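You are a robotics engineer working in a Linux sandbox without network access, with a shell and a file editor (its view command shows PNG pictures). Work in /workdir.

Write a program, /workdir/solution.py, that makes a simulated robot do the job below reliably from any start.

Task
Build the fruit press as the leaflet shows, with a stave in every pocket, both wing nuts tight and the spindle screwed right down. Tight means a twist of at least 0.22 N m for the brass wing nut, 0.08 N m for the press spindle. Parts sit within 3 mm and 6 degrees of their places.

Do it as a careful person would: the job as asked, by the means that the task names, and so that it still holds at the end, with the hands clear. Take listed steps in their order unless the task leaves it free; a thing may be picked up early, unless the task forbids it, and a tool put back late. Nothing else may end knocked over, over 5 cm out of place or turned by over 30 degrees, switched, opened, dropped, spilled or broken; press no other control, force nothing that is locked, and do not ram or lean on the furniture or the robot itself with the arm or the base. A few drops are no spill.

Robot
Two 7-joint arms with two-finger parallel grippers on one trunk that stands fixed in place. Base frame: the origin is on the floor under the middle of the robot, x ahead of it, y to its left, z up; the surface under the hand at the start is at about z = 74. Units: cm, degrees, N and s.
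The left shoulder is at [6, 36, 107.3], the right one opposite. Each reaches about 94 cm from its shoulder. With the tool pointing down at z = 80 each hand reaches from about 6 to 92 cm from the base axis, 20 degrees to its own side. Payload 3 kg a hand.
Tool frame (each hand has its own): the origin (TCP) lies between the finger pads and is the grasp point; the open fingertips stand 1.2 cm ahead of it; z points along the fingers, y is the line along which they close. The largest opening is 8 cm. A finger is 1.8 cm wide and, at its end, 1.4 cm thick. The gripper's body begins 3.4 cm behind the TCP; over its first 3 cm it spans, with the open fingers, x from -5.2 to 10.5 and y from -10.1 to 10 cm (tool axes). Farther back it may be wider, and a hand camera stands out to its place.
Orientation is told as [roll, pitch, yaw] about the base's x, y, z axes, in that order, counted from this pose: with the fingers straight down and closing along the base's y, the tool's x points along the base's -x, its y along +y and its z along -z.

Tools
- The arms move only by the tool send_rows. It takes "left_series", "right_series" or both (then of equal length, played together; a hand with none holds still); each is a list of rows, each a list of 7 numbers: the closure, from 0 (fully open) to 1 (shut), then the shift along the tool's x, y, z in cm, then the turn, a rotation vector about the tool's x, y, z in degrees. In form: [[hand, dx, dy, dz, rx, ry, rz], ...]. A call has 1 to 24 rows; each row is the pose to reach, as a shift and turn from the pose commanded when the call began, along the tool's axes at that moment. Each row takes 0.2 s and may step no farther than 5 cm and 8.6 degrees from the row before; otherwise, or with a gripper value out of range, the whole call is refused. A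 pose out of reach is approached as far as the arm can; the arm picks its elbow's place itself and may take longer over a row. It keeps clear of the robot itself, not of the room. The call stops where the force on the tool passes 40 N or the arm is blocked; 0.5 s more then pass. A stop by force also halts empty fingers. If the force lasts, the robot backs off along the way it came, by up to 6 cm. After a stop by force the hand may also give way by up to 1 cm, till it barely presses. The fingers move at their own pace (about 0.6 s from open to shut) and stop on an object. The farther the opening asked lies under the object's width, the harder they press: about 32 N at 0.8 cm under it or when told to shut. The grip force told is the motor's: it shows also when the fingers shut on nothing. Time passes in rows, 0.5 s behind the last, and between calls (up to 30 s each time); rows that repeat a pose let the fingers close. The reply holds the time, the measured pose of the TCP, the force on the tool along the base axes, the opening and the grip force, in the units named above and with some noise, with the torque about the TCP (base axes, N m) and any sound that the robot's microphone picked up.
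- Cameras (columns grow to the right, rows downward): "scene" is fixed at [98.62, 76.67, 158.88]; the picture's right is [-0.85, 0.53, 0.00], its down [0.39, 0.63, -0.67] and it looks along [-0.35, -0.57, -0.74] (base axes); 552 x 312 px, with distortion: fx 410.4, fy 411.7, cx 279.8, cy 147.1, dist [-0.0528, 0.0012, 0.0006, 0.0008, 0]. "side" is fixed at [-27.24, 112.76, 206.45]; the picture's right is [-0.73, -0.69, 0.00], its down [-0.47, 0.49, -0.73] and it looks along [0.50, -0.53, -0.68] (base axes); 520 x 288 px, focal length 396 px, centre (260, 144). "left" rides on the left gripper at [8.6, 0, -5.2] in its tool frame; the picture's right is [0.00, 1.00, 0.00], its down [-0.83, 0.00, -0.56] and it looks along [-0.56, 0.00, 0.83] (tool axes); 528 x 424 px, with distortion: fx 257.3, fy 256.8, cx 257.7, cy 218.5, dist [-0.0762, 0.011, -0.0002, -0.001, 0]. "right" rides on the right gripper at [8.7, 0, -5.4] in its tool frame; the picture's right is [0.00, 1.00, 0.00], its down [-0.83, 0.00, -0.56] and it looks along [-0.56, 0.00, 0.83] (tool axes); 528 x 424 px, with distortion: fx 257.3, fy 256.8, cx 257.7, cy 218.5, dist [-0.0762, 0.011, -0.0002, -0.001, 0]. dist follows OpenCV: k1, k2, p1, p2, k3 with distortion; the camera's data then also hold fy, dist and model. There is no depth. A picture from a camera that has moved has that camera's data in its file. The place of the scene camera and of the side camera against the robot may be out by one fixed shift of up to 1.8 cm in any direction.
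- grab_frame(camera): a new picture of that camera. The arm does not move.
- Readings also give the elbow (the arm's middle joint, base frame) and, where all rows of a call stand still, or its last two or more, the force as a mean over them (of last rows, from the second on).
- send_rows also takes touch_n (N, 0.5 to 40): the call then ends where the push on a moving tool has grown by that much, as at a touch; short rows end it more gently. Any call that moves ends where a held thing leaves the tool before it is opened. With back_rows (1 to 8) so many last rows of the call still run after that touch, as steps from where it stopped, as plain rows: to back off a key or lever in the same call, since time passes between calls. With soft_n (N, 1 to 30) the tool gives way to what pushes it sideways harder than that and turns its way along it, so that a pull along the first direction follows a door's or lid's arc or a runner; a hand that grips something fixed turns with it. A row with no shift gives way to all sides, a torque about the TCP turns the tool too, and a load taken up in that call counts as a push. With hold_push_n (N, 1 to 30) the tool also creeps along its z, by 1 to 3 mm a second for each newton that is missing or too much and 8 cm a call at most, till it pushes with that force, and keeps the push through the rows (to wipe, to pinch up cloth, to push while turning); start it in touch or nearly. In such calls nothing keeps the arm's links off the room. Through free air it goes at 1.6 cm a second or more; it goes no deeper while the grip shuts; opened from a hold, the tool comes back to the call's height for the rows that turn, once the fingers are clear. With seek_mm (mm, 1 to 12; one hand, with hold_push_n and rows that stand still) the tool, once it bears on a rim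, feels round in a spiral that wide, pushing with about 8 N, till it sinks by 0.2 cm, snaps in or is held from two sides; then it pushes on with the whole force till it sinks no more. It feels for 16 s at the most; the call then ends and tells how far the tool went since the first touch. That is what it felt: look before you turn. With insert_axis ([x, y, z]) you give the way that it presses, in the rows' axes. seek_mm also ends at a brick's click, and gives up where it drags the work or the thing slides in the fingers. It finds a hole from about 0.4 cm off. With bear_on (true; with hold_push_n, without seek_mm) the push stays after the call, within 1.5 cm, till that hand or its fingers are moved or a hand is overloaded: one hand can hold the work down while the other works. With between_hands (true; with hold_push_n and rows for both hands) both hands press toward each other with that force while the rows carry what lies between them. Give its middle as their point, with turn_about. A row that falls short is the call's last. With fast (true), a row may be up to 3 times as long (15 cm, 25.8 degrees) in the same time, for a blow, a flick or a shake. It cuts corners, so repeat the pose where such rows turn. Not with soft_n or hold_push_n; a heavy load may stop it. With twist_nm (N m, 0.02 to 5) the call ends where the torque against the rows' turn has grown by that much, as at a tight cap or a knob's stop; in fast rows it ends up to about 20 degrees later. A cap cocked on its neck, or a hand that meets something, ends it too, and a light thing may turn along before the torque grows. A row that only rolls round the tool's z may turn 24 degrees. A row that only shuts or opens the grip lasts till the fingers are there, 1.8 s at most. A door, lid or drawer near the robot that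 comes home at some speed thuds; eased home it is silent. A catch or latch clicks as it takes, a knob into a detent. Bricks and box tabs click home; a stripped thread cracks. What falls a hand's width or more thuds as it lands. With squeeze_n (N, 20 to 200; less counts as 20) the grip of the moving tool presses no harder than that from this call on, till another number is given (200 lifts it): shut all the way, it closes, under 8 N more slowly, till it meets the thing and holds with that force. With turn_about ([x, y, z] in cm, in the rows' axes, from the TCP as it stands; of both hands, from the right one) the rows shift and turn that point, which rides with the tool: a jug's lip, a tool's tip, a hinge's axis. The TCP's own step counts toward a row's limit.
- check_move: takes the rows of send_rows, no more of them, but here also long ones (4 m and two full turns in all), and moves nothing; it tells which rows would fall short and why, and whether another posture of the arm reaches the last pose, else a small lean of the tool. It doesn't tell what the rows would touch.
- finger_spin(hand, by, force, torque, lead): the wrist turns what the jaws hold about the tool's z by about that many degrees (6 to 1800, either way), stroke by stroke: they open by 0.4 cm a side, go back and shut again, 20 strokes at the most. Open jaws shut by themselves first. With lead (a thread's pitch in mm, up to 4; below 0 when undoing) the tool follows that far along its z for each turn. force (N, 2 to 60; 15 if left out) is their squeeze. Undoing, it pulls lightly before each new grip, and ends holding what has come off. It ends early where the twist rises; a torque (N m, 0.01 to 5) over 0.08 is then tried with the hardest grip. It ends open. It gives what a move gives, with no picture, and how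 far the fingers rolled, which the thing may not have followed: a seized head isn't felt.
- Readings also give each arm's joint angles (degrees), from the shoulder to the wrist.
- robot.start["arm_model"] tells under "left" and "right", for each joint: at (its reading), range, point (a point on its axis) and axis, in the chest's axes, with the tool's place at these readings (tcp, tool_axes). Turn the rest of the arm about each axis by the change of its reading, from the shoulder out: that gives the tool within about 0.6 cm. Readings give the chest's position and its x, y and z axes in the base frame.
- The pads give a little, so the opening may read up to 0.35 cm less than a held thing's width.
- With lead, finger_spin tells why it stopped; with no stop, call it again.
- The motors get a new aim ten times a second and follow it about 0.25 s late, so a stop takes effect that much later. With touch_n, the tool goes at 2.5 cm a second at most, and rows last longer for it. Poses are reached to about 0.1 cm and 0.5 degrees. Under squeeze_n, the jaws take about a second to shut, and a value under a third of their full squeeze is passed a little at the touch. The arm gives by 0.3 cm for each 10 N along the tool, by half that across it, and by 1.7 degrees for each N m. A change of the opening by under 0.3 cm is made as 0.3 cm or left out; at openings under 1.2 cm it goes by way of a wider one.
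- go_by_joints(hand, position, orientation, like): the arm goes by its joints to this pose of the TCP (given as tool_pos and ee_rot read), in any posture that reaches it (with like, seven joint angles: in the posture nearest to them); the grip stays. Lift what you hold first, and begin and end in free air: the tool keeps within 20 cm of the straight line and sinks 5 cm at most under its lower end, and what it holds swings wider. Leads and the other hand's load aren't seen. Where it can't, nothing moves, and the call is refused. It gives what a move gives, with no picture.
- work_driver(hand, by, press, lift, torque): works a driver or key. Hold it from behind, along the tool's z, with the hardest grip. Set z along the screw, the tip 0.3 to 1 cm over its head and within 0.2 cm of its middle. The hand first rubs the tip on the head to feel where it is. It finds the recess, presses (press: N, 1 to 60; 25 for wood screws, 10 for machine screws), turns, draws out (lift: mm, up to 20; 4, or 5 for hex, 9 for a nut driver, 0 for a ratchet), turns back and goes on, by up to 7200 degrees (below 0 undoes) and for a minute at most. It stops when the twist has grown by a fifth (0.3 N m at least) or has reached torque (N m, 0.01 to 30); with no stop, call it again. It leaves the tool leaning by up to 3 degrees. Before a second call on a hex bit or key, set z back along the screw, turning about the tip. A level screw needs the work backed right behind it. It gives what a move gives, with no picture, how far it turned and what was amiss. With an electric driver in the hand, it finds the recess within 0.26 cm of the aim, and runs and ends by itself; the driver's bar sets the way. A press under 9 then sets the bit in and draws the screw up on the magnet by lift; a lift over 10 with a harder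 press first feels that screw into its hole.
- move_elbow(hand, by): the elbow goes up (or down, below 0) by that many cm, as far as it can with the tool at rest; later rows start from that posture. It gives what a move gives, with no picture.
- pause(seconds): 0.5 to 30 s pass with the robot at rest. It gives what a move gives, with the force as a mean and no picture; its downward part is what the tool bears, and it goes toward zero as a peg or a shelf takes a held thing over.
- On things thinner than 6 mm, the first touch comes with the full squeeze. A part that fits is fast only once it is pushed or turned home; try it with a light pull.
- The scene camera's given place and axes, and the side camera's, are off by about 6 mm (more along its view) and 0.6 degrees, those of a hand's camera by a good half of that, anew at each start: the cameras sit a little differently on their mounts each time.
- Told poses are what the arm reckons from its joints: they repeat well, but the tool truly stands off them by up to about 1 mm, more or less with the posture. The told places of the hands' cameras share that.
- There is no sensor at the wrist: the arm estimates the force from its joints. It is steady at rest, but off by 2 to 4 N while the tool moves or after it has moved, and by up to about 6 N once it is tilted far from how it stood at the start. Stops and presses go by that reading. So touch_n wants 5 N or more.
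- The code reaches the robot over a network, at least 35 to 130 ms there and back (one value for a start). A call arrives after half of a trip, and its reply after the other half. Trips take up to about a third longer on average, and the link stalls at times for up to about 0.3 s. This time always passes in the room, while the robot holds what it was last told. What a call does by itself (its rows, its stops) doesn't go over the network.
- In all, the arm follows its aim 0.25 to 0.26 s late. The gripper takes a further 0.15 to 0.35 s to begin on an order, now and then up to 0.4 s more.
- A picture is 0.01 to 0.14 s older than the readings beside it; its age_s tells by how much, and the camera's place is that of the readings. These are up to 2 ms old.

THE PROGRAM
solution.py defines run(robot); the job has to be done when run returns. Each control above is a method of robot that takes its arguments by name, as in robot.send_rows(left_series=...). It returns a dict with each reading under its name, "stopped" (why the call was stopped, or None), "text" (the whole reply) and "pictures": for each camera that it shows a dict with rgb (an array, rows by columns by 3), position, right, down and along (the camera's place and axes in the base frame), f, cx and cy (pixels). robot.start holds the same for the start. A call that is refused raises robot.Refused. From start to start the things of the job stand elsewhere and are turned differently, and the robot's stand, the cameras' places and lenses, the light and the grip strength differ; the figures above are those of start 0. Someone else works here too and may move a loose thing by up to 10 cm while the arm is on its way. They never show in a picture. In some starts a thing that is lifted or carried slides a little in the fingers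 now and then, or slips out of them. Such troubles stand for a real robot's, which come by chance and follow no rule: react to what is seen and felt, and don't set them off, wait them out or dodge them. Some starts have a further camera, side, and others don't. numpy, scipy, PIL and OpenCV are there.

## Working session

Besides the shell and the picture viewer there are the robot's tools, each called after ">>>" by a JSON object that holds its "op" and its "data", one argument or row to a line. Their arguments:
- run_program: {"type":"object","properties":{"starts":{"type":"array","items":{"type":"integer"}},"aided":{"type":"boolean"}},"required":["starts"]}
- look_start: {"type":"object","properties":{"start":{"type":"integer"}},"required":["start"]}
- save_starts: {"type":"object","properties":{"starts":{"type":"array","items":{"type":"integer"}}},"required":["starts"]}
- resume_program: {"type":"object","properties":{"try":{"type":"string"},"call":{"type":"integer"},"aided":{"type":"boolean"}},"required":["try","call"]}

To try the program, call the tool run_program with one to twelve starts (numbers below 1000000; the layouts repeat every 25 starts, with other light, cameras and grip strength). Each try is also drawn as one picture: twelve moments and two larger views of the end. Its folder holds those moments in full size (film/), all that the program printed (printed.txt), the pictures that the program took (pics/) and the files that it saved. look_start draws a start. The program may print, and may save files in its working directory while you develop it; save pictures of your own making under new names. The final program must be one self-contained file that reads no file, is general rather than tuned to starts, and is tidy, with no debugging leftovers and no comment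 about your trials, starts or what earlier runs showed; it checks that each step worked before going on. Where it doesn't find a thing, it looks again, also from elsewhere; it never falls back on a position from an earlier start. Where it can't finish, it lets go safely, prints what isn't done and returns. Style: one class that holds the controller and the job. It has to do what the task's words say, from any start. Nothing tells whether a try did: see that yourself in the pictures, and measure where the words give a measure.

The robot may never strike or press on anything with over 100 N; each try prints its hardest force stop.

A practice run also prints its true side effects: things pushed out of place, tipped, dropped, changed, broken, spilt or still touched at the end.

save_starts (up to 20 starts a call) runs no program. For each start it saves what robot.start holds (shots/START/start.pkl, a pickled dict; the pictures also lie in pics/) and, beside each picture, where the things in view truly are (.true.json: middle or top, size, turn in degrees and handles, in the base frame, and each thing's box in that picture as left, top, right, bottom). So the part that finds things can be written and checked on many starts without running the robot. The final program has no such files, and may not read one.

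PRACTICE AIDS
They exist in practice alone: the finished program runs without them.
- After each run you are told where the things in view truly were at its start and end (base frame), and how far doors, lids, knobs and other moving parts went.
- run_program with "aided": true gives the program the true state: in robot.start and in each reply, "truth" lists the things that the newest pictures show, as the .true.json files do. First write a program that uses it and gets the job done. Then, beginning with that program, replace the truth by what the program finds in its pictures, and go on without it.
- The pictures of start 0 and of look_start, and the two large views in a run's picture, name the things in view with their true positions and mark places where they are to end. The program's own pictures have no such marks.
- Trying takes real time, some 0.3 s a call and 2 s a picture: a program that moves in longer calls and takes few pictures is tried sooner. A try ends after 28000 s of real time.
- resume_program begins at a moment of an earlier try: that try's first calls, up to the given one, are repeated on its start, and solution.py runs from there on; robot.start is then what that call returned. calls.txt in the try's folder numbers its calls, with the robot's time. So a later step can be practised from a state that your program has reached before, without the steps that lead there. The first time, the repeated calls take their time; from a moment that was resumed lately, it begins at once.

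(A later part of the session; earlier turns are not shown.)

```bash
cd /workdir; cat src/5_*.py; cat src/7_*.py
```

```text
class PressBuilder:
    """Moves the arms, keeps track of the things on the table and does the job.

    A step that finds that something went wrong raises RuntimeError; it is then tried again from a new look.
    """

    def __init__(self, robot):
        self.robot, self.reading = robot, robot.start
        self.aim = {hand: self.tool(hand) for hand in SHOULDERS}
        self.opening = {hand: 8.0 for hand in SHOULDERS}
        self.lens = {hand: SimpleNamespace(place=transform(inverse(self.tool(hand)), robot.start["pictures"][hand]["position"]),
                                           mount=np.zeros(6), table_hue=None) for hand in SHOULDERS}
        self.things = {}
        self.load = None
        self.front = self.sides = None

    # ------------------------------------------------------------ arms

    def tool(self, hand):
        axes = Rotation.from_euler("xyz", self.reading[hand + "_ee_rot"], degrees=True).as_matrix()
        return frame(self.reading[hand + "_tool_pos"], axes @ TOOL_DOWN)

    def gap(self, hand):
        return self.reading[hand + "_finger_gap"]

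    def send(self, hand, steps, **options):
        """One call of rows, given as poses in the frame of the present aim; returns why it stopped."""
        rows = [[1 - self.opening[hand] / 8, *step[:3, 3].tolist(), *rotvec(step).tolist()] for step in steps]
        self.reading = self.robot.send_rows(**{hand + "_series": rows}, **options)
        return self.reading["stopped"] or ("out of reach" if "out of reach" in self.reading["text"] else None)

    def follow(self, hand, poses, free=True, **options):
        """Takes the tool through closely spaced poses; returns why it stopped early, or None.

        In free air half of the error that remains is taken into the aim, so that the next move makes up for it.
        """
        while poses:
            start = self.aim[hand]
            steps = [inverse(start) @ pose for pose in poses[:24]]
            count = next((k for k, step in enumerate(steps) if np.linalg.norm(rotvec(step)) > 100), len(steps))
            stopped = self.send(hand, steps[:count], **options)
            reached, poses = poses[count - 1], poses[count:]
            if not stopped:
                self.aim[hand] = between(reached, self.tool(hand), 0.5) if free else reached
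            elif "touch_n" in options and apart(start, reached) < 0.2:
                self.aim[hand] = raised(reached, self.tool(hand)[2, 3] - reached[2, 3])
            else:
                self.aim[hand] = self.tool(hand)
            self.check_load(hand)
            if stopped:
                return stopped
        return None

    def check_load(self, hand):
        """Notices when the load has left the fingers; it is then to be looked for below the hand."""
        if self.load and self.load.hand == hand and (self.gap(hand) < 0.15 or "left the tool" in self.reading["text"]):
            thing, last = self.things[self.load.name], self.tool(hand) @ self.load.hold
            thing.pose = upright(*(last - thing.pose)[:2, 3]) @ thing.pose
            self.load, self.opening[hand] = None, 8.0
            self.lose(thing.name, f"the {thing.name} slipped out of the fingers")

    def path(self, hand, start, end, step=4.4):
        """Poses from start to end along a straight line, turning the way round that the wrist allows."""
        def wrist_yaw(pose):
            natural = bearing(pose[:3, 3] - SHOULDERS[hand]) + WRIST_MIDDLE[hand] + wrist_of(hand, pose)[1]
            return natural + wrapped(yaw_of(pose) - natural)
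        first, last = wrist_yaw(start), wrist_yaw(end)
        level = [frame(pose[:3, 3], rotation(-UP * yaw) @ pose[:3, :3]) for pose, yaw in ((start, first), (end, last))]
        turn = math.hypot(last - first, np.linalg.norm(rotvec(level[1] @ inverse(level[0]))))
        count = max(1, math.ceil(np.linalg.norm(end[:3, 3] - start[:3, 3]) / step), math.ceil(turn / 7))
        return [nudged(between(*level, share), np.r_[0, 0, 0, UP * (first + share * (last - first))])
                for share in np.arange(1, count + 1) / count]

    def move(self, hand, pose, step=4.4, **options):
        return self.follow(hand, self.path(hand, self.aim[hand], pose, step), **options)

    def settle(self, hand, pose, lever=0.0, within=0.045):
        """Goes to a nearby pose and corrects till a point that far ahead of the TCP is where it should be."""
        for _ in range(4):
            if self.move(hand, pose):
                raise RuntimeError("the hand was stopped on its way")
            miss = transform(self.tool(hand), UP * lever) - transform(pose, UP * lever)
            if np.linalg.norm(miss[:2]) < within:
                break

    def lower(self, hand, pose, force=8, step=0.25):
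        """Goes straight down towards the pose till it touches; returns how far above it the tool stands."""
        self.move(hand, pose, step, free=False, touch_n=force)
        return self.tool(hand)[2, 3] - pose[2, 3]

    def roll(self, hand, angle, step=23, **options):
        """Turns the tool about its own axis, clockwise as it looks; tells whether it was stopped."""
        count = max(1, math.ceil(abs(angle) / step))
        rows = [[1 - self.opening[hand] / 8, 0, 0, 0, 0, 0, angle * k / count] for k in range(1, count + 1)]
        self.reading = self.robot.send_rows(**{hand + "_series": rows}, **options)
        self.aim[hand] = self.tool(hand) if self.reading["stopped"] else self.aim[hand] @ upright(yaw=angle)
        return bool(self.reading["stopped"])

    def grip(self, hand, opening):
        self.opening[hand] = min(opening, 8.0)
        self.send(hand, [np.eye(4)])
        return self.gap(hand)

    def headroom(self, hand, tool, terrain):
        """How far the hand and its load are above everything near them."""
        points = arm_points(hand, tool, max(self.opening[hand], self.gap(hand)))
        if self.load and self.load.hand == hand:
            points = np.vstack([points, transform(tool @ self.load.hold, SOLIDS[self.things[self.load.name].kind][::7])])
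        return (points[:, 2] - np.maximum(terrain.wide[cells(points)], TABLE)).min()

    def travel(self, hand, goal):
        """Up, across above everything on the way, and down to the goal."""
        self.park("left" if hand == "right" else "right")
        self.go(hand, goal)

    def go(self, hand, goal):
        terrain = self.terrain()
        for _ in range(3):
            start = self.aim[hand]
            way = [start] + self.path(hand, start, goal)
            for _ in range(2):
                needed = max(pose[2, 3] + 2.0 - self.headroom(hand, pose, terrain) for pose in way)
                way = [within_reach(hand, raised(pose, max(0.0, needed - pose[2, 3]))) for pose in way]
            across = [pose for a, b in zip(way, way[1:]) for pose in self.path(hand, a, b, 4.6)]
            poses = self.path(hand, start, way[0]) + way[:1] + across + way[-1:] + self.path(hand, way[-1], goal)
            stopped = self.follow(hand, poses)
            if not stopped:
                return
            if stopped != "out of reach":
                break
        raise RuntimeError(f"the {hand} hand was stopped on its way: {stopped}")

    def park(self, hand):
        rest = tool_at((40, SHOULDERS[hand][1] * 1.35, 103), 0)
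        if apart(self.aim[hand], rest) > 1:
            self.go(hand, rest)

    # ------------------------------------------------------------ handling

    def plan(self, name, goals, grasps=None, pose=None, terrain=None):
        """The easiest way to take a thing from its pose to one of the goals, or None."""
        thing, terrain = self.things[name], terrain or self.terrain(name)
        pose = thing.pose if pose is None else pose
        picks = [(grasp.cost + awkwardness(hand, pose @ grasp.tool, grasp.opening, terrain), hand, grasp)
                 for hand in SHOULDERS for grasp in grasps or grasps_of(thing.kind)]
        best = SimpleNamespace(cost=math.inf)
        for cost, hand, grasp in sorted(picks, key=lambda pick: pick[0]):
            if cost >= best.cost:
                break
            for goal in goals:
                total = cost + awkwardness(hand, goal @ grasp.tool, grasp.width + 0.7, terrain)
                if total < best.cost:
                    best = SimpleNamespace(cost=total, hand=hand, grasp=grasp, goal=goal)
        return best if best.cost < math.inf else None

    def takeable(self, name, terrain):
        thing = self.things[name]
        return any(awkwardness(hand, thing.pose @ grasp.tool, grasp.opening, terrain) < math.inf
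                   for grasp in grasps_of(thing.kind) for hand in SHOULDERS)

    def take(self, name, plan):
        """Looks at the thing from just above its grasp, grips it and, unless it sits on its thread, lifts it."""
        thing, hand, grasp = self.things[name], plan.hand, plan.grasp
        self.opening[hand] = 8.0
        self.travel(hand, raised(thing.pose @ grasp.tool, 6.5))
        self.confirm("rack" if thing.carrier == "rack" else name, self.look(hand))
        tool = thing.pose @ grasp.tool
        self.grip(hand, grasp.opening)
        if self.move(hand, raised(tool, 3), 1.8) or self.lower(hand, tool, 10, 0.5) > 0.3:
            self.move(hand, raised(tool, 7))
            grasp.cost += 2
            raise RuntimeError(f"the hand met something above the {name}")
        self.settle(hand, tool, within=0.07)
        if abs(self.grip(hand, 0) - grasp.width + 0.1) > 0.35:
            self.grip(hand, grasp.opening)
            self.move(hand, raised(tool, 7))
            self.lose(name, f"the fingers missed the {name}")
        hold = inverse(self.tool(hand)) @ thing.pose
        hold[1, 3] = inverse(grasp.tool)[1, 3]
        seated, thing.carrier = self.fitted(name), None
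        self.load = SimpleNamespace(name=name, hand=hand, hold=hold, grasp=grasp)
        if not seated:
            self.move(hand, raised(tool, 2.5), 0.8)

    def let_go(self, rise=4.0):
        """Opens the fingers a little and takes the hand straight up."""
        load, self.load = self.load, None
        self.things[load.name].pose = self.tool(load.hand) @ load.hold
        self.grip(load.hand, self.gap(load.hand) + 0.8)
        self.move(load.hand, raised(self.aim[load.hand], rise), 1.5)

    def free_spots(self, name, terrain):
        """Poses on the table with room for a thing, the handiest first."""
        thing = self.things[name]
        rest = resting(thing.kind, thing.pose)
        points = transform(rest, SOLIDS[thing.kind])[:, :2]
        middle = (points.min(0) + points.max(0)) / 2
        radius = np.linalg.norm(points - middle, axis=1).max()
        spots = np.array([(x, y) for x in np.arange(self.front + radius + 2, 88, 4.0)
                          for y in np.arange(self.sides[0] + radius, self.sides[1] - radius, 4.0)])
        room = terrain.distance[cells(spots)] - radius
        stretch = np.hypot(spots[:, 0] - SHOULDERS["left"][0], abs(spots[:, 1]) - SHOULDERS["left"][1])
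        cost = 4 * np.maximum(8 - room, 0) + 4 * np.maximum(stretch - 70, 0) + np.linalg.norm(spots - middle, axis=1)
        turns = range(0, 360 if lean_of(rest) > 30 else max(1, SYMMETRY.get(thing.kind, 360)), 45)
        return [upright(*spots[k], 0, turn) @ upright(*-middle) @ rest
                for k in np.argsort(cost) if room[k] > 1.5 and stretch[k] < 78 for turn in turns]

    def set_down(self, goal):
        """Puts the load on the table."""
        hand = self.load.hand
        self.travel(hand, raised(goal @ inverse(self.load.hold), 2.0))
        self.lower(hand, raised(goal @ inverse(self.load.hold), -0.8), 6)
        name = self.load.name
        self.let_go()
        self.things[name].pose = goal

    def put_back(self):
        """Puts the load where it was taken from; it has to be found anew after that."""
        if self.load:
            thing = self.things[self.load.name]
            self.set_down(thing.pose)
            thing.lost = True

    def fetch(self, name, goals, grasps=None):
        """Takes a thing so that it can be brought to one of the goals, and returns that goal.

        Where no such hold can be had, it first moves the thing to a better place.
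        """
        if self.load and self.load.name == name and (self.load.grasp.fits or not grasps):
            terrain, release = self.terrain(), inverse(self.load.hold)
            costs = [awkwardness(self.load.hand, goal @ release, self.load.grasp.width + 0.7, terrain) for goal in goals]
            if min(costs) < math.inf:
                return goals[np.argmin(costs)]
        self.put_back()
        if self.things[name].lost:
            raise RuntimeError(f"the {name} has to be found first")
        plan = self.plan(name, goals, grasps)
        if plan is None and self.bring_near(name, goals, grasps):
            plan = self.plan(name, goals, grasps)
        if plan is None:
            raise RuntimeError(f"the {name} can't be reached")
        self.take(name, plan)
        return plan.goal

    def bring_near(self, name, goals, grasps, later=None):
        """Moves a thing to where it can be taken to a goal, with the table as it is or will be later; tells whether it could."""
        now, choices = self.terrain(name), []
        for count, spot in enumerate(self.free_spots(name, later or now)[:800] if self.takeable(name, now) else ()):
            onward = self.plan(name, goals or [spot], grasps, spot, later or now)
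            plan = onward and self.plan(name, [spot], terrain=now)
            if plan:
                choices.append((plan.cost + onward.cost + count / 60, count, plan))
            if choices and count > choices[0][1] + 40:
                break
        if choices:
            plan = min(choices)[2]
            self.take(name, plan)
            self.set_down(plan.goal)
        return bool(choices)

    def present(self, base, seat, height, aside=(0, 0, 0)):
        """Brings the load above its seat in the base's frame, and measures both the load and the base from there."""
        hand, pose = self.load.hand, self.things[base].pose
        above, stands = raised(pose @ seat @ inverse(self.load.hold), height), []
        outward = heading(yaw_of(above) + 180)
        for side in (1, -1, 0):
            tool = frame(side * pose[:3, :3] @ aside) @ above
            beyond = (transform(tool, CAMERA) - pose[:3, 3]) @ outward
            stands.append(frame(outward * max(0.0, 7 - beyond) * (base == "pan")) @ tool)
        self.travel(hand, next((tool for tool in stands if slack(hand, tool) > 0.5), above))
        view = self.look(hand)
        if not self.measure_load(view):
            raise RuntimeError(f"the {self.load.name} is not seen in the fingers")
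        self.confirm(base, view)

    def insert(self, goal, depth, force):
        """Lowers the load into a close fit of that depth; tells whether it went in, and draws it back if not.

        A load that meets the rim too early hangs that much lower in the fingers than was thought.
        """
        load, tool = self.load, goal @ inverse(self.load.hold)
        self.travel(load.hand, raised(tool, depth + 2.2))
        self.settle(load.hand, raised(tool, depth + 1.0), load.hold[2, 3])
        left = self.lower(load.hand, raised(tool, -0.3), force) - 0.3
        if left <= min(0.8, depth / 2):
            return True
        if 0.25 < left - depth < 1.5 and self.things[load.name].kind == "stave":
            load.hold = inverse(tool) @ raised(goal, depth - left)
        self.move(load.hand, raised(self.aim[load.hand], max(0.0, depth - left) + 1.0), 0.5, free=False)
        return False
```

```bash
cd /workdir; cat src/6_*.py
```

```text
    # ------------------------------------------------------------ eyes

    def known(self, *without):
        """The things whose places on the table and in the press are known, apart from those named."""
        without += (self.load.name,) if self.load else ()
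        return [thing for name, thing in self.things.items() if name not in without and not (thing.lost and thing.kind == "stave")]

    def terrain(self, *without):
        return terrain_of(self.known(*without))

    def cover(self, near, *without):
        """Points on whatever may hide something near a pose from a camera."""
        points = [transform(thing.pose, SOLIDS[thing.kind]) for thing in self.known("leaflet", *without) if apart(thing.pose, near) < 24]
        if self.load and self.load.name not in without:
            points.append(transform(self.tool(self.load.hand) @ self.load.hold, SOLIDS[self.things[self.load.name].kind]))
        return np.vstack(points) if points else None

    def look(self, hand):
        self.send(hand, [np.eye(4)])
        self.check_load(hand)
        picture = self.robot.grab_frame(camera=hand)["pictures"][hand]
        return make_view(picture, self.lens[hand], self.tool(hand), self.gap(hand))

    def look_at(self, hand, point, distance=24.0, turn=0.0, aside=0.0, pitches=(12, 0, -10, -20, -30)):
        """A picture of a point from the side that is turned so far from the shoulder's; None if the arm can't get there."""
        terrain = self.terrain()
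        for pitch in pitches:
            tool = tool_at(point, bearing(point - SHOULDERS[hand]) + turn, pitch)
            tool = tool @ frame((0, aside, 0) - CAMERA - distance * CAMERA_AXIS)
            tool = raised(tool, max(0.0, 2.0 - self.headroom(hand, tool, terrain)))
            if slack(hand, tool) > 0.5:
                self.travel(hand, tool)
                return self.look(hand)
        return None

    def overview(self, sway=0.0):
        """Two pictures of the table from each hand; the sway moves the places that they are taken from."""
        views = []
        for hand, side in (("right", -1), ("left", 1)):
            for camera, pitch in (((50 + sway, side * (20 - sway), 120 - sway), 14), ((62 - sway, side * (42 + sway), 116), 8)):
                self.travel(hand, tool_at(camera, 0, pitch) @ frame(-CAMERA))
                views.append(self.look(hand))
            if self.lens[hand].table_hue is None:
                self.lens[hand].table_hue = table_hue(views[-2:])
        return views

    def close_views(self, point, distance=24.0, count=2, first=0):
        """Pictures of a point from different sides, taken by the nearer hand if it is free; the first sides may be left out."""
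        views = []
        for hand in sorted(SHOULDERS, key=lambda hand: np.linalg.norm(point - SHOULDERS[hand]) + 30 * bool(self.load and self.load.hand == hand)):
            for turn in np.sign(WRIST_MIDDLE[hand]) * np.array([-15, 60, 150, -95, 20][first:]):
                views += filter(None, [self.look_at(hand, point, distance, turn)])
                if len(views) == count - first:
                    return views
        return views

    def note(self, name, kind, pose, carrier=None):
        self.things[name] = SimpleNamespace(name=name, kind=kind, pose=pose, carrier=carrier, lost=False)

    def lose(self, name, trouble):
        self.things[name].lost, self.things[name].carrier = True, None
        raise RuntimeError(trouble)

    def fitted(self, name):
        return self.things[name].carrier == "pan"

    def riders(self, name):
        return [thing for thing in self.things.values() if thing.carrier == name]

    def shift(self, name, pose):
        """Notes a new pose of a thing and of all that stands in it."""
        for thing in self.riders(name):
            thing.pose = pose @ inverse(self.things[name].pose) @ thing.pose
        self.things[name].pose = pose

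    def candidates(self, name, kind, views, around=None):
        """Where the pictures seem to show a thing, near a point or anywhere on the table, the likeliest first."""
        region = (self.front - 1, 103, -72, 68)
        if around is not None:
            region = (max(region[0], around[0] - 14), around[0] + 14, around[1] - 14, around[1] + 14)
        others = [thing for thing in self.known(name) if thing.carrier != name and not thing.lost]
        distance, matches = terrain_of(others).distance, []
        staves = [transform(thing.pose, SOLIDS["stave"]) for thing in others if thing.kind == "stave"]
        cover = np.vstack(staves) if staves else None
        if kind == "stave":
            solids = {thing.name: transform(thing.pose, SOLIDS[thing.kind]) for thing in others if thing.kind != "leaflet"}
            alike = np.vstack([points for other, points in solids.items() if self.things[other].kind in ("stave", "plate", "nut")])
            return [pose for score, pose in detect_staves(views, region, np.vstack(list(solids.values())), alike) if score > 0.1]
        for pattern in ("lying spindle", "standing spindle") if kind == "spindle" else (kind,):
            for score, pose in detect(views, pattern, region, 3, lambda at: distance[cells(at)] >= ROOM.get(pattern, 0), cover=cover):
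                if pattern == "lying spindle":
                    pose = pose @ SPINDLE_LYING
                elif pattern == "standing spindle" and apart(pose, self.things["block"].pose) < 1.5:
                    pose = raised(pose, BLOCK_TOP - HUB_BOTTOM)
                matches.append((score, pose))
        return [pose for score, pose in sorted(matches, key=lambda match: -match[0])[:4]]

    def survey(self):
        """Finds every thing: the large ones in an overview, so that they can't be taken for small ones, then those from near by."""
        views = self.overview()
        self.front, self.things = table_front(views), {}
        for kind in ("pan", "leaflet", "beam", "hoop", "rack", "plate", "block", "drain"):
            if kind == "leaflet":
                pose = detect(views, kind, (self.things["pan"].pose[0, 3] + 8, 115, -30, 45), yaws=np.arange(-14, 15, 2))[0][1]
            else:
                pose = self.candidates(kind, kind, views)[0]
            self.note(kind, kind, pose)
            for k, slot in enumerate(SLOTS if kind == "rack" else ()):
                self.note(f"stave {k + 1}", "stave", pose @ slot, "rack")
        block = self.things["block"].pose
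        views += self.close_views(transform(block, UP * 2), 28)
        for name in ("first nut", "second nut", "spindle"):
            self.note(name, name.split()[-1], block)
            if not self.find(name, views):
                raise RuntimeError(f"the {name} is nowhere to be seen")
        across = np.concatenate([transform(thing.pose, SOLIDS[thing.kind])[:, 1] for thing in self.known()])
        self.sides = [table_side(views[:4], self.front, start) for start in (across.min() - 2, across.max() + 2)]

    def inspect(self, name, count=1):
        """Measures a thing from near by; tells whether it is where it was last seen."""
        thing = self.things[name]
        middle = transform(thing.pose, (SOLIDS[thing.kind].min(0) + SOLIDS[thing.kind].max(0)) / 2)
        views = self.close_views(middle, 18 + SOLIDS[thing.kind][:, 0].max() / 2, count)
        return bool(views) and self.measure(name, views)

    def homes(self, name):
        """The places that are made for a part, each with the thing that it is in."""
        base = {"stave": "rack", "spindle": "block"}.get(self.things[name].kind)
        taken = [thing.pose for thing in self.riders("rack")]
        seats = {"rack": SLOTS, "block": [upright(z=BLOCK_TOP - HUB_BOTTOM, yaw=yaw) for yaw in range(0, 180, 30)]}.get(base, [])
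        homes = [(base, self.things[base].pose @ seat) for seat in seats] + [("pan", self.things["pan"].pose @ seat) for seat in SEATS.get(name, [])[:6]]
        return [(base, pose) for base, pose in homes if base != "rack" or all(apart(pose, other) > 1 for other in taken)]

    def find_at_home(self, name, views):
        """Tells whether a part has come to rest in a place that is made for it, near where it was last seen."""
        thing, best = self.things[name], 0.45
        threaded, last = thing.kind in THREADS, thing.pose
        spread = (0.1, 0.1, 0.5 * threaded, 0, 0, 10 * threaded)
        for base, home in self.homes(name):
            if apart(home, last) < 14:
                cover = self.cover(home, name)
                pose, share, _ = fit(views, shape_of(thing.kind), home, spread, (10, 7, 5, 3, 2)[0 if threaded else 2:], cover=cover)
                if share > best and apart(pose, home) < 0.4 and colour_share(views, thing.kind, pose, cover) > 0.22:
                    best, thing.pose, thing.carrier = share, pose if threaded else home, base
        return best > 0.45

    def find(self, name, views=None):
        """Looks for a thing round the place where it was last seen, then all over the table; tells whether it was found."""
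        thing = self.things[name]
        last, thing.lost, thing.carrier = thing.pose, False, None
        for attempt in range(4):
            around = None if attempt % 2 or views else last[:3, 3]
            views = views or (self.overview(2.0 * attempt) if around is None else self.close_views(around, 30 + 2 * attempt))
            if around is not None and self.find_at_home(name, views):
                return True
            if thing.kind == "stave" and around is not None:
                views += self.close_views(around, 30 + 2 * attempt, 4, len(views))
            for pose in self.candidates(name, thing.kind, views, around):
                if thing.kind == "rack":
                    pose = pose @ upright(yaw=180 * (abs(wrapped(yaw_of(pose) - yaw_of(last))) > 90))
                self.shift(name, pose)
                if self.inspect(name, 3 if thing.kind == "stave" else 1):
                    return True
            self.shift(name, last)
            views = None
        thing.lost = True
        return False

    def empty_pockets(self):
        filled = [thing.pose for thing in self.riders("pan") if thing.kind == "stave"]
        return [k for k in range(12) if all(apart(self.things["pan"].pose @ POCKETS[k], pose) > 1 for pose in filled)]

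    def fit_pan(self, views, mount_spread=None):
        """Measures the pan where it was last seen; tells whether it is there."""
        pan, spread, empty = self.things["pan"].pose, (1, 1, 0, 0, 0, 4), self.empty_pockets()
        cover = self.cover(pan, "pan")

        def shape(eye):
            sharp = [(pan_edges(empty), "R"), (post_edges(eye, not self.fitted("beam")), "any")]
            return sharp if len(empty) > 6 else sharp + edges_of("pan", eye)
        for rough in (False, True) if mount_spread is None else (True,):
            pose = pan
            if rough:
                pose, _, mount = fit(views, shape_of("pan"), pan, spread, (16, 11, 7, 4, 3), cover=cover, mount_spread=mount_spread)
                if mount_spread is not None:
                    views[0].lens.mount = mount
            pose, share, mount = fit(views, shape, pose, spread, (3, 2.5, 2, 1.5), cover=cover, mount_spread=mount_spread)
            if share > 0.72:
                self.shift("pan", pose)
                if mount_spread is not None:
                    views[0].lens.mount = mount
                return True
        return False

    def calibrate(self, hand):
        """Finds how the hand's camera sits on its mount, from pictures of the pan taken all round."""
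        middle, way = transform(self.things["pan"].pose, UP * PAN_RIM), np.sign(WRIST_MIDDLE[hand])
        views = [self.look_at(hand, middle, distance, way * turn, aside, pitches)
                 for turn, distance, aside, pitches in ((-85, 24, 0, (12, 0)), (0, 23, 10, (0, -10, -20)), (0, 27, -10, (0, -10, -20)),
                                                        (85, 24, 0, (12, 0)), (170, 23, 9, (15, 25)), (170, 26, -9, (25, 15)))]
        views = [view for view in views if view]
        if len(views) < 3 or not self.fit_pan(views, (0.5, 0.5, 0.7, 0.5, 0.5, 0.5)):
            raise RuntimeError("the pan is not where it was seen")

    def measure(self, name, views, reaches=(12, 8, 5, 3, 2, 1.5)):
        """Measures a thing on the table where it was last seen; tells whether it is there."""
        thing = self.things[name]
        if thing.kind == "pan":
            return self.fit_pan(views)
        if thing.kind == "spindle":
            return self.measure_spindle(views)
        if thing.kind == "stave":
            return self.measure_stave(name, views)
        staves = [inverse(thing.pose) @ stave.pose for stave in self.riders(name)]
        shape = functools.partial(rack_edges, staves=staves) if name == "rack" else shape_of(thing.kind)
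        turn = 0 if thing.kind in ("drain", "plate") else 8
        pose, share, _ = fit(views, shape, thing.pose, (1, 1, 0, 0, 0, turn), reaches, cover=self.cover(thing.pose, name))
        if share > 0.45:
            self.shift(name, pose)
        return share > 0.45 or thing.kind == "nut" and self.measure_fallen_nut(name, views)

    def measure_fallen_nut(self, name, views):
        thing = self.things[name]
        cover = self.cover(thing.pose, name)
        pose, share, _ = best_fit(fit(views, shape_of("nut"), upright(*thing.pose[:2, 3], TABLE, yaw) @ lying, (1, 1, 0.05, 8, 8, 20),
                                      (12, 8, 5, 3, 2, 1.5), cover=cover) for lying in NUT_LYING for yaw in range(0, 360, 30))
        if share > 0.82:
            thing.pose = resting("nut", pose)
        return share > 0.82

    def confirm(self, name, view):
        if not self.measure(name, [view]):
            self.lose(name, f"the {name} is not where it was seen")

    def measure_spindle(self, views):
        """The spindle either stands or lies on its hub, with either end of its handle down."""
        thing = self.things["spindle"]
        lying, cover = lean_of(thing.pose) > 45, self.cover(thing.pose, "spindle")
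        hub = upright(z=HANDLE - 1)
        spread = (0.6, 0.02, 0.6, 0.3, 6, 3) if lying else (0.6, 0.6, 0.05, 1.5, 1.5, 10)
        shape = shape_of("spindle", inverse(hub))
        pose, share, _ = best_fit(fit(views, shape, thing.pose @ hub @ upright(yaw=roll), spread, reaches, thing.pose[:3, :3], cover)
                                  for roll in (-9, 0, 9) for reaches in ((5, 4, 3, 2), (12, 8, 5, 3, 2)))
        if share > 0.45 and lying:
            thing.pose = upright(*transform(pose, UP)[:2], TABLE, bearing(pose[:3, 2]) + 90) @ SPINDLE_LYING
        elif share > 0.45:
            thing.pose = pose @ inverse(hub)
        return share > 0.45

    def measure_stave(self, name, views):
        """A stave outside the rack may lie any way: several pictures tell how, and a single one only checks it."""
        thing, middle = self.things[name], upright(z=STAVE / 2)
        shape, cover, pose = shape_of("stave", inverse(middle)), self.cover(thing.pose, name), thing.pose @ middle
        choices = [thing.pose]
        if len(views) > 1:
            for steps in ([upright(yaw=roll) for roll in range(0, 180, 30)], [upright(z=shift) for shift in (0, -1.6, 1.6)]):
                pose = best_fit(fit(views, shape, pose @ step, (1, 1, 1, 10, 10, 30), (12, 8, 5, 3, 2), (pose @ step)[:3, :3], cover) for step in steps)[0]
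            pose = max((pose @ inverse(middle) @ flip for flip in STAVE_FLIPS), key=lambda flipped: flipped[2, 2])
            level = [resting("stave", pose), resting("stave", pose @ upright(yaw=90)), upright(*pose[:2, 3], TABLE, yaw_of(pose))]
            level += [raised(rest, RACK_TOP) for rest in level]
            choices = [rest for rest in level if abs(transform(rest - pose, [0 * UP, STAVE * UP])).max() < 0.7] or [pose]
        pose, share, _ = best_fit(fit(views, shape, choice @ middle, (0.3, 0.3, 0, 0, 0, 3), (6, 4, 3, 2), cover=cover) for choice in choices)
        if share < 0.5 or colour_share(views, "stave", pose @ inverse(middle), cover) < 0.45:
            return False
        thing.pose = pose @ inverse(middle)
        return True

    def measure_load(self, view):
        """Measures how the part sits in the fingers; tells whether it was seen."""
        load, axes = self.load, view.tool[:3, :3]
        kind, hold = self.things[load.name].kind, load.hold
        spread = (0.3, 0.08, 0.12, 0.5, 3, 5 if kind in THREADS and load.grasp.fits else 0.7)
        if kind == "stave" and load.grasp.fits:
            pose = fit([view], shape_of("stave tip", hold), view.tool, (0.4, 0, 0.05, 0, 3, 0), (16, 8, 4, 2), axes)[0]
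            pose, share, _ = fit([view], shape_of("held stave", hold), pose, (0.05, 0.08, 0.03, 0.5, 0.3, 0.7), (4, 3, 2), axes)
        else:
            near, far = (fit([view], shape_of(kind, hold), view.tool, spread, reaches, axes) for reaches in ((7, 5, 3, 2), (18, 13, 9, 7, 5, 3, 2)))
            pose, share, _ = far if far[1] > near[1] + 0.08 else near
        if share > 0.45:
            load.hold = inverse(view.tool) @ pose @ hold
        return share > 0.45
```

```bash
cd /workdir; cat src/8_*.py src/9_*.py; cat dev/x7.py dev/trace.py mk.sh
```

```text
    # ------------------------------------------------------------ the job

    def pan_room(self, pose, terrain):
        outline = SOLIDS["pan"][SOLIDS["pan"][:, 2] == 0][::6]
        points = transform(pose, outline)
        return terrain.distance[cells(points)].min(), points[:, 0].min() - self.front

    def workplace(self, cleared=()):
        """The easiest slide of the pan to where the left hand reaches every pocket, the right hand both posts, and the
        loose parts can still be taken; those named are to be cleared out of its way. None if there is no such slide."""
        pan, others, with_pan = self.things["pan"].pose, self.terrain("pan", *cleared), self.terrain(*cleared)

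        def cost(pose):
            posts = transform(pose, [(POST, 0, 0), (-POST, 0, 0)])
            right = np.linalg.norm((posts - SHOULDERS["right"])[:, :2], axis=1).max()
            left = np.linalg.norm((pose[:3, 3] - SHOULDERS["left"])[:2]) + POCKET_RADIUS
            room, edge = self.pan_room(pose, others)
            if max(right, left) > 78.5 or edge < 0.5:
                return math.inf
            return (0.4 * max(0, right - 73) ** 2 + 0.4 * max(0, left - 73) ** 2 + 0.5 * max(0, 6 - room) ** 2 + max(0, 3 - edge) ** 2
                    + 0.25 * apart(pose, pan) + abs(wrapped(yaw_of(pose) - yaw_of(pan))) / 20 + 3 * (pose is not pan))

        goals = [pan] + [nudged(pan, np.r_[dx, dy, 0, 0, 0, turn])
                         for dx in range(-26, 5, 2) for dy in range(-16, 13, 2) for turn in range(-90, 91, 15)]
        costs, tight = np.array([cost(goal) for goal in goals]), min(1.5, self.pan_room(pan, others)[0] - 0.2)
        holds = [(grasp.cost + awkwardness(hand, pan @ grasp.tool, grasp.opening, with_pan), hand, grasp)
                 for hand in SHOULDERS for grasp in grasps_of("pan")]
        holds = sorted((hold for hold in holds if hold[0] < math.inf), key=lambda hold: hold[0])
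        loose = [name for name in SEATS if not self.things[name].carrier and name not in cleared and self.takeable(name, self.terrain("pan", name))]
        for k in np.argsort(costs)[:min(400, (costs < 40).sum())]:
            way = [between(pan, goals[k], share) for share in np.linspace(0, 1, 16)]
            if min(self.pan_room(pose, others)[0] for pose in way) < tight:
                continue
            hold = next((hold for hold in holds if all(awkwardness(hold[1], pose @ hold[2].tool, 6.0, others) < 5 for pose in way[::3])), None)
            if k and not hold:
                continue
            moved = SimpleNamespace(kind="pan", pose=goals[k])
            blocked = next((name for name in loose if not self.takeable(name, terrain_of(self.known("pan", name, *cleared) + [moved]))), None)
            if not blocked:
                return SimpleNamespace(hold=hold if k else None, goal=goals[k], way=way, cost=costs[k])
            loose.sort(key=lambda name: name != blocked)
        return None

    def draw_pan_in(self):
        """Pulls the pan by the near side of its wall, when it is too far off for a hand to get in between its posts."""
        pan, others, with_pan, pulls = self.things["pan"].pose, self.terrain("pan"), self.terrain(), []
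        for angle in range(15, 360, 30):
            goal = pan @ frame(5 * heading(angle))
            for hand in SHOULDERS:
                for yaw in (angle + 90, angle - 90):
                    grasp = SimpleNamespace(tool=tool_at(6.0 * heading(angle) + (PAN_RIM - 0.05) * UP, yaw), opening=5.0)
                    cost = awkwardness(hand, pan @ grasp.tool, grasp.opening, with_pan) + max(0.0, 3 - self.pan_room(goal, others)[0])
                    pulls.append((cost - slack(hand, goal @ grasp.tool) / 4, hand, grasp, goal))
        cost, hand, grasp, goal = min(pulls, key=lambda pull: pull[0])
        if cost == math.inf:
            raise RuntimeError("the pan can't be reached")
        self.slide_pan(hand, grasp, goal, 0.0)

    def place_pan(self):
        """Takes the pan towards its workplace; tells whether it stood there already."""
        if not self.takeable("pan", self.terrain()):
            self.draw_pan_in()
        plan = self.workplace()
        if plan is None or plan.cost > 20:
            small = ("first nut", "second nut", "spindle")
            plan = self.workplace(small) or plan
            if plan is None:
                raise RuntimeError("there is no place for the pan that both hands reach")
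            swept = [SimpleNamespace(kind="pan", pose=pose) for pose in plan.way]
            distance = terrain_of(swept).distance
            for name in small:
                if distance[cells(transform(self.things[name].pose, SOLIDS[self.things[name].kind]))].min() < 4:
                    self.calibrate("right")
                    if not self.bring_near(name, None, None, terrain_of(self.known(name) + swept)):
                        raise RuntimeError(f"the {name} is in the pan's way")
        if plan.hold:
            self.slide_pan(*plan.hold[1:], plan.goal, 8.0)
        return not plan.hold

    def slide_pan(self, hand, grasp, goal, opening):
        """Slides the pan with the fingers spread in its well or shut on its wall, taking much of its weight off the table."""
        pan = self.things["pan"]
        self.opening[hand] = 8.0
        self.travel(hand, raised(pan.pose @ grasp.tool, 13))
        if not self.fit_pan([self.look(hand)], (0.3, 0.3, 0.7, 0.3, 0.3, 0.3)):
            self.lose("pan", "the pan is not where it was seen")
        self.opening[hand] = grasp.opening
        self.settle(hand, raised(pan.pose @ grasp.tool, 12))
        self.move(hand, raised(pan.pose @ grasp.tool, 3))
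        if self.lower(hand, pan.pose @ grasp.tool, 10, 0.5) > 0.3:
            self.move(hand, raised(self.aim[hand], 12))
            self.lose("pan", "the hand met something above the pan")
        self.grip(hand, opening)
        self.move(hand, raised(self.aim[hand], 0.6), 0.3, free=False)
        steps = math.ceil(max(apart(pan.pose, goal) / 0.8, abs(wrapped(yaw_of(goal) - yaw_of(pan.pose))) / 3))
        hold = inverse(pan.pose) @ self.aim[hand]
        self.follow(hand, [between(pan.pose, goal, k / steps) @ hold for k in range(1, steps + 1)], free=False)
        self.move(hand, raised(self.aim[hand], -0.6), 0.3, free=False)
        moved = self.tool(hand) @ inverse(grasp.tool)
        self.shift("pan", upright(*moved[:2, 3], TABLE, yaw_of(moved)))
        self.grip(hand, grasp.opening)
        self.move(hand, raised(self.aim[hand], 13))
        self.find("pan")

    def prepare_pan(self):
        """Slides the pan into reach, calibrates the cameras on it and measures the crowded things anew."""
        for _ in range(3):
            if self.place_pan():
                break
        for hand in SHOULDERS:
            self.calibrate(hand)
        for name in ("block", "first nut", "second nut", "spindle"):
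            if not self.inspect(name, 2):
                self.find(name)

    def seats(self, name):
        return [self.things["pan"].pose @ seat for seat in SEATS[name]]

    def terrain_at(self, name):
        """The table as it will be at a part's turn, with the parts before it in the press and the spindle in its block."""
        before = list(SEATS)[:list(SEATS).index(name)]
        things = self.known(name, *before) + [SimpleNamespace(kind=self.things[part].kind, pose=self.seats(part)[0]) for part in before]
        if name != "spindle" and lean_of(self.things["spindle"].pose) > 45:
            things += [SimpleNamespace(kind="spindle", pose=pose) for pose in self.block_seats(HUB_BOTTOM)[:12:2]]
        return terrain_of(things)

    def block_seats(self, depth):
        return [self.things["block"].pose @ upright(z=BLOCK_TOP - depth, yaw=yaw) for yaw in range(0, 360, 15)]

    def lay_out(self):
        """While there is still room, moves each part that the growing press would box in, and stands the spindle up."""
        self.put_back()
        for name in 2 * ("first nut", "second nut", "spindle") + ("beam", "plate", "hoop"):
            thing, later = self.things[name], self.terrain_at(name)
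            plan = self.plan(name, self.seats(name), fitting_grasps(thing.kind), terrain=later)
            if plan or thing.kind not in THREADS and self.takeable(name, later):
                continue
            if name != "spindle":
                self.bring_near(name, self.seats(name), fitting_grasps(thing.kind), later)
            elif self.takeable(name, self.terrain(name)):
                self.stand_spindle(later)

    def stand(self, name, base, goals, depth, full_depth):
        """Stands a part in a hole of the base: sets its foot in, lets it slide down the open fingers and draws them back."""
        kind, holder = self.things[name].kind, self.things[base]
        seat = inverse(holder.pose) @ self.fetch(name, goals)
        hand = self.load.hand
        for x, y in SEARCH:
            self.present(base, seat, depth + 3)
            if self.insert(holder.pose @ seat @ upright(0.15 * x, 0.15 * y), depth, 6):
                self.load = None
                self.note(name, kind, raised(holder.pose @ seat, depth - full_depth), base)
                self.grip(hand, 5.0)
                if lean_of(self.aim[hand]) > 10:
                    self.move(hand, frame(-4.5 * heading(bearing(self.aim[hand][:3, 2]))) @ self.aim[hand], 0.4)
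                return self.move(hand, raised(self.aim[hand], 6))
        raise RuntimeError(f"the {name} does not go into the {base}")

    def stand_spindle(self, later):
        """Stands the spindle in its block so that it can later be taken by its top."""
        goals = [goal for goal, rest in zip(self.block_seats(2.0), self.block_seats(HUB_BOTTOM))
                 if self.plan("spindle", self.seats("spindle"), fitting_grasps("spindle"), rest, later)]
        self.stand("spindle", "block", goals, 2.0, HUB_BOTTOM)
        if not self.inspect("spindle", 2):
            self.lose("spindle", "the spindle does not stand in its block")

    def ready_stave(self, name):
        """Sees to it that the stave of that name stands upright.

        One that lies is cleared off the pan, changes names with one that stands, and is stood up when the rack is empty.
        """
        thing, others = self.things[name], self.riders("rack")
        stands = not thing.lost and lean_of(thing.pose) < 5 and self.plan(name, self.seats(name), fitting_grasps("stave"))
        if self.load.grasp.fits if self.load else thing.carrier or stands:
            return
        if others and not self.load:
            if not thing.lost and self.lies_on_pan(name):
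                self.bring_near(name, None, None)
            other = others[0]
            thing.name, other.name = other.name, name
            self.things[thing.name], self.things[name] = thing, other
            return
        if not self.load and not thing.lost and not self.inspect(name, 3):
            self.lose(name, f"the {name} is not where it was seen")
        depth = 1.2
        goals = [raised(pose, RACK_TOP - RACK_FLOOR - depth) @ flip for base, pose in self.homes(name) if base == "rack" for flip in STAVE_FLIPS]
        self.stand(name, "rack", goals, depth, RACK_TOP - RACK_FLOOR)
        if not self.find(name) or not self.things[name].carrier:
            raise RuntimeError(f"the {name} does not stand in the rack")

    def lies_on_pan(self, name):
        thing = self.things[name]
        return terrain_of([self.things["pan"]]).distance[cells(transform(thing.pose, SOLIDS[thing.kind]))].min() < 1

    def fit_part(self, name):
        """Fetches a part, lowers it into its seat and lets go; where it lands on a rim, it tries a little aside."""
        pan, kind = self.things["pan"], self.things[name].kind
        if kind == "stave":
            self.ready_stave(name)
        if self.fitted(name):
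            return
        height, depth, force = {"drain": (5, PAN_RIM - PAN_FLOOR, 8), "stave": (14, PAN_RIM - PAN_FLOOR, 8), "hoop": (7, HOOP_LIP, 8),
                                "plate": (12, 7.0, 8), "beam": (6, POST_TIP - POST_SHOULDER, 12)}[kind]
        seat = inverse(pan.pose) @ self.fetch(name, self.seats(name), fitting_grasps(kind))
        aside = (0, -8, 0) if kind == "beam" else 3 / POCKET_RADIUS * seat[:3, 3] * (1, 1, 0)
        for x, y in SEARCH:
            self.present("pan", seat, height, aside)
            if self.insert(pan.pose @ seat @ upright(0.12 * x, 0.12 * y), depth, force):
                self.let_go()
                return self.note(name, kind, pan.pose @ seat, "pan")
        raise RuntimeError(f"the {name} does not go in")

    def right_nut(self, name):
        """Takes a nut that lies on its side by the tips of its wings, and tips it so far that it settles on its foot."""
        goals = [raised(spot @ frame(axes=rotation((-78, 0, 0))), 0.4) for spot in self.free_spots(name, self.terrain(name))[:80]]
        goal = self.fetch(name, goals)
        self.travel(self.load.hand, goal @ inverse(self.load.hold))
        self.let_go()
        if not self.find(name) or lean_of(self.things[name].pose) > 30:
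            raise RuntimeError(f"the {name} does not stand on its foot")

    def fasten(self, name):
        thing = self.things[name]
        if name == "spindle" and (not self.load.grasp.fits if self.load else lean_of(thing.pose) > 45):
            self.stand_spindle(self.terrain(name))
        elif not self.load and not thing.lost and lean_of(thing.pose) > 30:
            self.right_nut(name)
        self.screw_down(name, self.start_thread(name))

    def start_thread(self, name):
        """Sets a threaded part on its mate and turns it under a light push till it has caught; returns the hand."""
        thing, pan, start = self.things[name], self.things["pan"], SEATS[name][0]
        seated, depth = self.fitted(name), THREADS[thing.kind].depth
        self.fetch(name, self.seats(name), fitting_grasps(thing.kind))
        hand = self.load.hand
        if seated and self.has_caught(name, thing.pose):
            return hand
        seat = start @ upright(yaw=140 - wrist_of(hand, pan.pose @ start @ inverse(self.load.hold))[1])
        for x, y in SEARCH:
            self.present("pan", seat, depth + 3.5)
            if self.insert(pan.pose @ seat @ upright(0.12 * x, 0.12 * y), depth, 6):
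                self.roll(hand, 250, 15, hold_push_n=5)
                self.aim[hand] = self.tool(hand)
                if self.has_caught(name, pan.pose @ start):
                    return hand
        raise RuntimeError(f"the thread of the {name} does not catch")

    def has_caught(self, name, place):
        """Pulls lightly at a threaded part: if it holds, it is noted at that place, and if not, it is lifted off."""
        hand, kind = self.load.hand, self.things[name].kind
        self.send(hand, [np.eye(4)] * 2)
        if self.move(hand, raised(self.aim[hand], 1.0), 0.1, free=False, touch_n=9):
            yaw, self.load = yaw_of(self.tool(hand) @ self.load.hold), None
            self.note(name, kind, upright(*place[:3, 3], yaw), "pan")
            return True
        self.move(hand, raised(self.aim[hand], THREADS[kind].depth + 1), 0.5, free=False)
        return False

    def screw_down(self, name, hand):
        """Turns a part half a turn at a time till it holds its twist; between strokes the fingers rise over its handle."""
        thing = self.things[name]
        grasp, thread = grasps_of(thing.kind)[0], THREADS[thing.kind]

        def check(sound, trouble):
            if not sound:
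                self.grip(hand, 4.5)
                self.move(hand, raised(self.aim[hand], 5))
                self.things["pan"].lost = True
                self.lose(name, trouble)

        for _ in range(30):
            stroke = 20 + (wrist_of(hand, thing.pose @ grasp.tool)[1] - STROKE_END - 20) % 180
            self.grip(hand, 4.5)
            if thread.rise:
                self.move(hand, raised(self.aim[hand], thread.rise))
            self.roll(hand, wrist_of(hand, self.aim[hand])[1] - STROKE_END - stroke)
            self.settle(hand, tool_at(transform(thing.pose, grasp.tool[:3, 3]), yaw_of(self.aim[hand])), within=0.08)
            check(abs(self.grip(hand, 0) - grasp.width + 0.1) < 0.4, f"the fingers missed the {name}")
            snug = self.roll(hand, stroke, 10, twist_nm=0.33)
            sunk = thread.pitch * (stroke + STROKE_END - wrist_of(hand, self.tool(hand))[1]) / 360
            thing.pose = upright(*thing.pose[:2, 3], max(TABLE + thread.home, thing.pose[2, 3] - sunk), yaw_of(self.tool(hand)))
            check("force on the tool" not in self.reading["text"], f"the {name} pushed the hand aside")
            for _ in range(5 * snug):
                twist = self.try_twist(hand)
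                thing.pose = upright(*thing.pose[:3, 3], yaw_of(self.tool(hand)))
                if twist > thread.twist:
                    check(thing.pose[2, 3] - TABLE - thread.home < 3 * thread.pitch, f"the {name} is tight before it is down")
                    return self.move(hand, raised(self.aim[hand], 5))
                self.grip(hand, 0)
        raise RuntimeError(f"the {name} does not get tight")

    def try_twist(self, hand):
        """Turns on a little and opens the fingers; the fall of the torque and the arm's springing back both tell the twist that was held."""
        self.roll(hand, 6, 2)
        torque, wound = self.reading[hand + "_torque"][2], self.tool(hand)
        self.grip(hand, 4.5)
        return (torque - self.reading[hand + "_torque"][2] + rotvec(inverse(wound) @ self.tool(hand))[2] / ARM_GIVE) / 2

    def attempt(self, step, *arguments):
        """Does a step; after a mishap it finds again what was lost and starts the step anew. Tells whether it worked."""
        for tries in range(9):
            try:
                if tries % 4 == 3:
                    self.put_back()
                for name in [name for name, thing in self.things.items() if thing.lost and tries]:
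                    self.find(name)
                step(*arguments)
                return True
            except (RuntimeError, self.robot.Refused) as trouble:
                print(f"Trouble: {trouble}.")
        return False

    def withdraw(self):
        self.put_back()
        for hand in SHOULDERS:
            self.park(hand)

    def build(self):
        ready = all(self.attempt(step) for step in (self.survey, self.prepare_pan, self.lay_out))
        undone = list(SEATS)
        while ready and undone and self.attempt(self.fasten if self.things[undone[0]].kind in THREADS else self.fit_part, undone[0]):
            print(f"The {undone.pop(0)} is in place.")
        self.attempt(self.withdraw)
        print(f"Not done: {', '.join(undone)}." if undone else "The press is built.")


def run(robot):
    PressBuilder(robot).build()
def run(robot):
    b=PressBuilder(_Rob(robot)); rg=np.random.default_rng(int(robot.start['pictures']['left']['rgb'].sum())%100000)
    todo={f'stave {k}':int(rg.integers(8,14)) for k in rg.choice(12,2,replace=False)+1}
    for n in rg.choice(['drain','hoop','plate','beam','first nut','second nut','spindle'],2,replace=False): todo[str(n)]=int(rg.integers(10,14) if 'nut' in n else rg.integers(7,12))
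    stroke=[int(rg.integers(2,45))]
    print('PLAN',todo,stroke); _bi.print('PLAN',todo,stroke); tk=PressBuilder.take; rl=PressBuilder.roll
    def take(s,n,p):
        if n in todo and not s.fitted(n) and (n!='spindle' or p.grasp.fits or rg.random()<.5): s.robot.drop=todo.pop(n)
        return tk(s,n,p)
    def roll(s,h,a,*x,**k):
        r=rl(s,h,a,*x,**k)
        if 'twist_nm' in k:
            stroke[0]-=1
            if stroke[0]==0: s.reading=dict(s.reading,text='force on the tool')
        return r
    PressBuilder.take=take; PressBuilder.roll=roll
    try: b.build()
    except Exception: print(_tb.format_exc())
    _end()

# ======== dev only: tracing
import pickle as _pk, time as _time, traceback as _tb
np.set_printoptions(precision=2,suppress=True,linewidth=170)
def _x(p): return None if p is None else np.r_[p[:3,3],yaw_of(p),lean_of(p)].round(2)
_N=[0]; _C=[0]
import builtins as _bi
_LOG=[]
def print(*a):
    if not _LOG: _LOG.append(open('log.txt','w'))
    _bi.print(*a,file=_LOG[0],flush=True)
class _Rob:
    def __init__(s,r): s._r=r; s.start=r.start; s.Refused=r.Refused; s.pic=None; s.truth=None; s.drop=None; s.last=r.start
    def __getattr__(s,n):
        f=getattr(s._r,n)
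        def g(**k):
            if n=='send_rows' and s.drop is not None:
                key=[x for x in k if x.endswith('_series')][0]; rows=k[key]
                if rows[0][0]==1 and any(abs(v)>1e-6 for v in rows[-1][1:4]):
                    if len(rows)>s.drop:
                        w=s.last[key.replace('series','finger_gap')]
                        k[key]=[[1-(w+.5)/8 if i>=s.drop-1 else 1]+r[1:] for i,r in enumerate(rows[:s.drop+2])]; s.drop=None
                        f(**k); o=f(**{key:[[1,0,0,0,0,0,0]]}); _C[0]+=2; print('   INJECTED DROP')
                        o['stopped']='x'; o['text']='the held thing left the tool'; s.last=o; return o
                    s.drop-=len(rows)
            o=f(**k); _C[0]+=1; s.last=o
            if n=='grab_frame': s.pic=o['pictures'][k['camera']]; s.truth=o.get('truth')
            ex=[x for x in o['text'].split('\n') if not x.startswith(('left_','right_','clock','chest','left joints','right joints','stops so far'))]
            if n not in('grab_frame','check_move') and ex and not('touch_n' in k and len(ex)==1 and 'as much as was asked' in ex[0]): print('      !!',_C[0],n,[e[:260] for e in ex])
            return o
        return g
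def _wrap(name,fmt):
    f=getattr(PressBuilder,name,None)
    if f is None: return
    def g(s,*a,**k):
        r=f(s,*a,**k); print(fmt(s,r,*a,**k)); return r
    setattr(PressBuilder,name,g)
_look=PressBuilder.look
def _lk(s,hand):
    v=_look(s,hand); _N[0]+=1
    _pk.dump({'pic':s.robot.pic,'read':{k:x for k,x in s.reading.items() if k!='pictures'},'truth':s.robot.truth,'mount':s.lens[hand].mount,'place':s.lens[hand].place,'hue':s.lens[hand].table_hue,'things':s.things,'load':s.load,'front':s.front},open(f'v{_N[0]:03d}_{hand}.pkl','wb'))
    return v
PressBuilder.look=_lk
_fit=fit
def fit(*a,**k):
    r=_fit(*a,**k); print(f'     v{_N[0]} fit share {r[1]:.2f} moved',r[0][:3,3]-a[2][:3,3],rotvec(r[0]@inverse(a[2])),'' if r[2] is None else r[2]); return r
def _st(s,h): l=s.reading; return f"c{_C[0]} t{l['clock']} {h[0]} {_x(s.tool(h))} F{l.get(h+'_mean force',l[h+'_contact_force'])} M{l[h+'_torque']} gap {l[h+'_finger_gap']}"
_wrap('lower',lambda s,r,h,p,*a,**k:f"    lower left {r:.2f} err {s.tool(h)[:2,3]-p[:2,3]} {rotvec(s.tool(h)@inverse(p))} "+_st(s,h)+(' stop' if s.reading['stopped'] else ''))
_wrap('take',lambda s,r,n,p:f"  took {n} cost {p.cost:.1f} at {_x(s.things[n].pose)} "+_st(s,p.hand))
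_wrap('measure_load',lambda s,r,v:f"    hold {s.load.hold[:3,3]} {rotvec(s.load.hold@frame(axes=TOOL_DOWN))}")
_wrap('fit_pan',lambda s,r,*a:f"    pan {r} {_x(s.things['pan'].pose)}")
def _save(b,tag): _pk.dump({k:v for k,v in b.__dict__.items() if k not in('robot','reading')},open(f'state_{tag}.pkl','wb')); print('== STATE',tag,'after call',_C[0])
def _truth(b,w=''):
    for t in b.robot.grab_frame(camera='scene').get('truth') or []:
        if w in t['name']: print('   T',t['name'],t['centre'],t['yaw'],t['tilt'],t['foot_top_z'])
def _load(robot,path):
    b=PressBuilder.__new__(PressBuilder); b.robot=_Rob(robot); b.reading=robot.start; b.__dict__.update(_pk.load(open(path,'rb')))
    for t in b.things.values():
        if not hasattr(t,'carrier'): t.carrier='pan' if t.fitted else 'rack' if t.kind=='stave' else None
    return b
_wrap('roll',lambda s,r,h,a,*x,**k:f"    roll {a:.0f} -> {wrist_of(h,s.tool(h))[1]:.0f} "+_st(s,h)+(' STOP' if r else ''))
_att=PressBuilder.attempt
def _attempt(s,step,*a):
    print('=====',step.__name__,a,'c',_C[0],'t',s.reading['clock'],'v',_N[0])
    r=_att(s,step,*a); _save(s,step.__name__+''.join(a).replace(' ','')); return r
PressBuilder.attempt=_attempt
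def _end():
    _LOG[0].flush()
    L=open('log.txt').read().split('\n')
    for l in L:
        if l.startswith(('Trouble','Not done','The press','Traceback')): _bi.print(l[:150])
_tw=PressBuilder.try_twist
def _twist(s,h):
    g=s.grip; R=[]
    def gg(hh,o): R.extend([s.reading[h+'_torque'][2],s.tool(h)]); return g(hh,o)
    s.grip=gg; r=_tw(s,h); del s.grip
    print(f"    twist {r:.2f} drop {R[0]-s.reading[h+'_torque'][2]:.2f} spring {rotvec(inverse(R[1])@s.tool(h))[2]/1.7:.2f}"); return r
PressBuilder.try_twist=_twist
#!/bin/bash
# mk.sh [experiment]: builds solution.py; with an experiment file adds tracing
cd /workdir; if [ -z "$1" ]; then cat src/[0-9]*.py > solution.py; else cat src/[0-9]*.py dev/trace.py "$@" > solution.py; fi; python3 -m py_compile solution.py && wc -l solution.py
```

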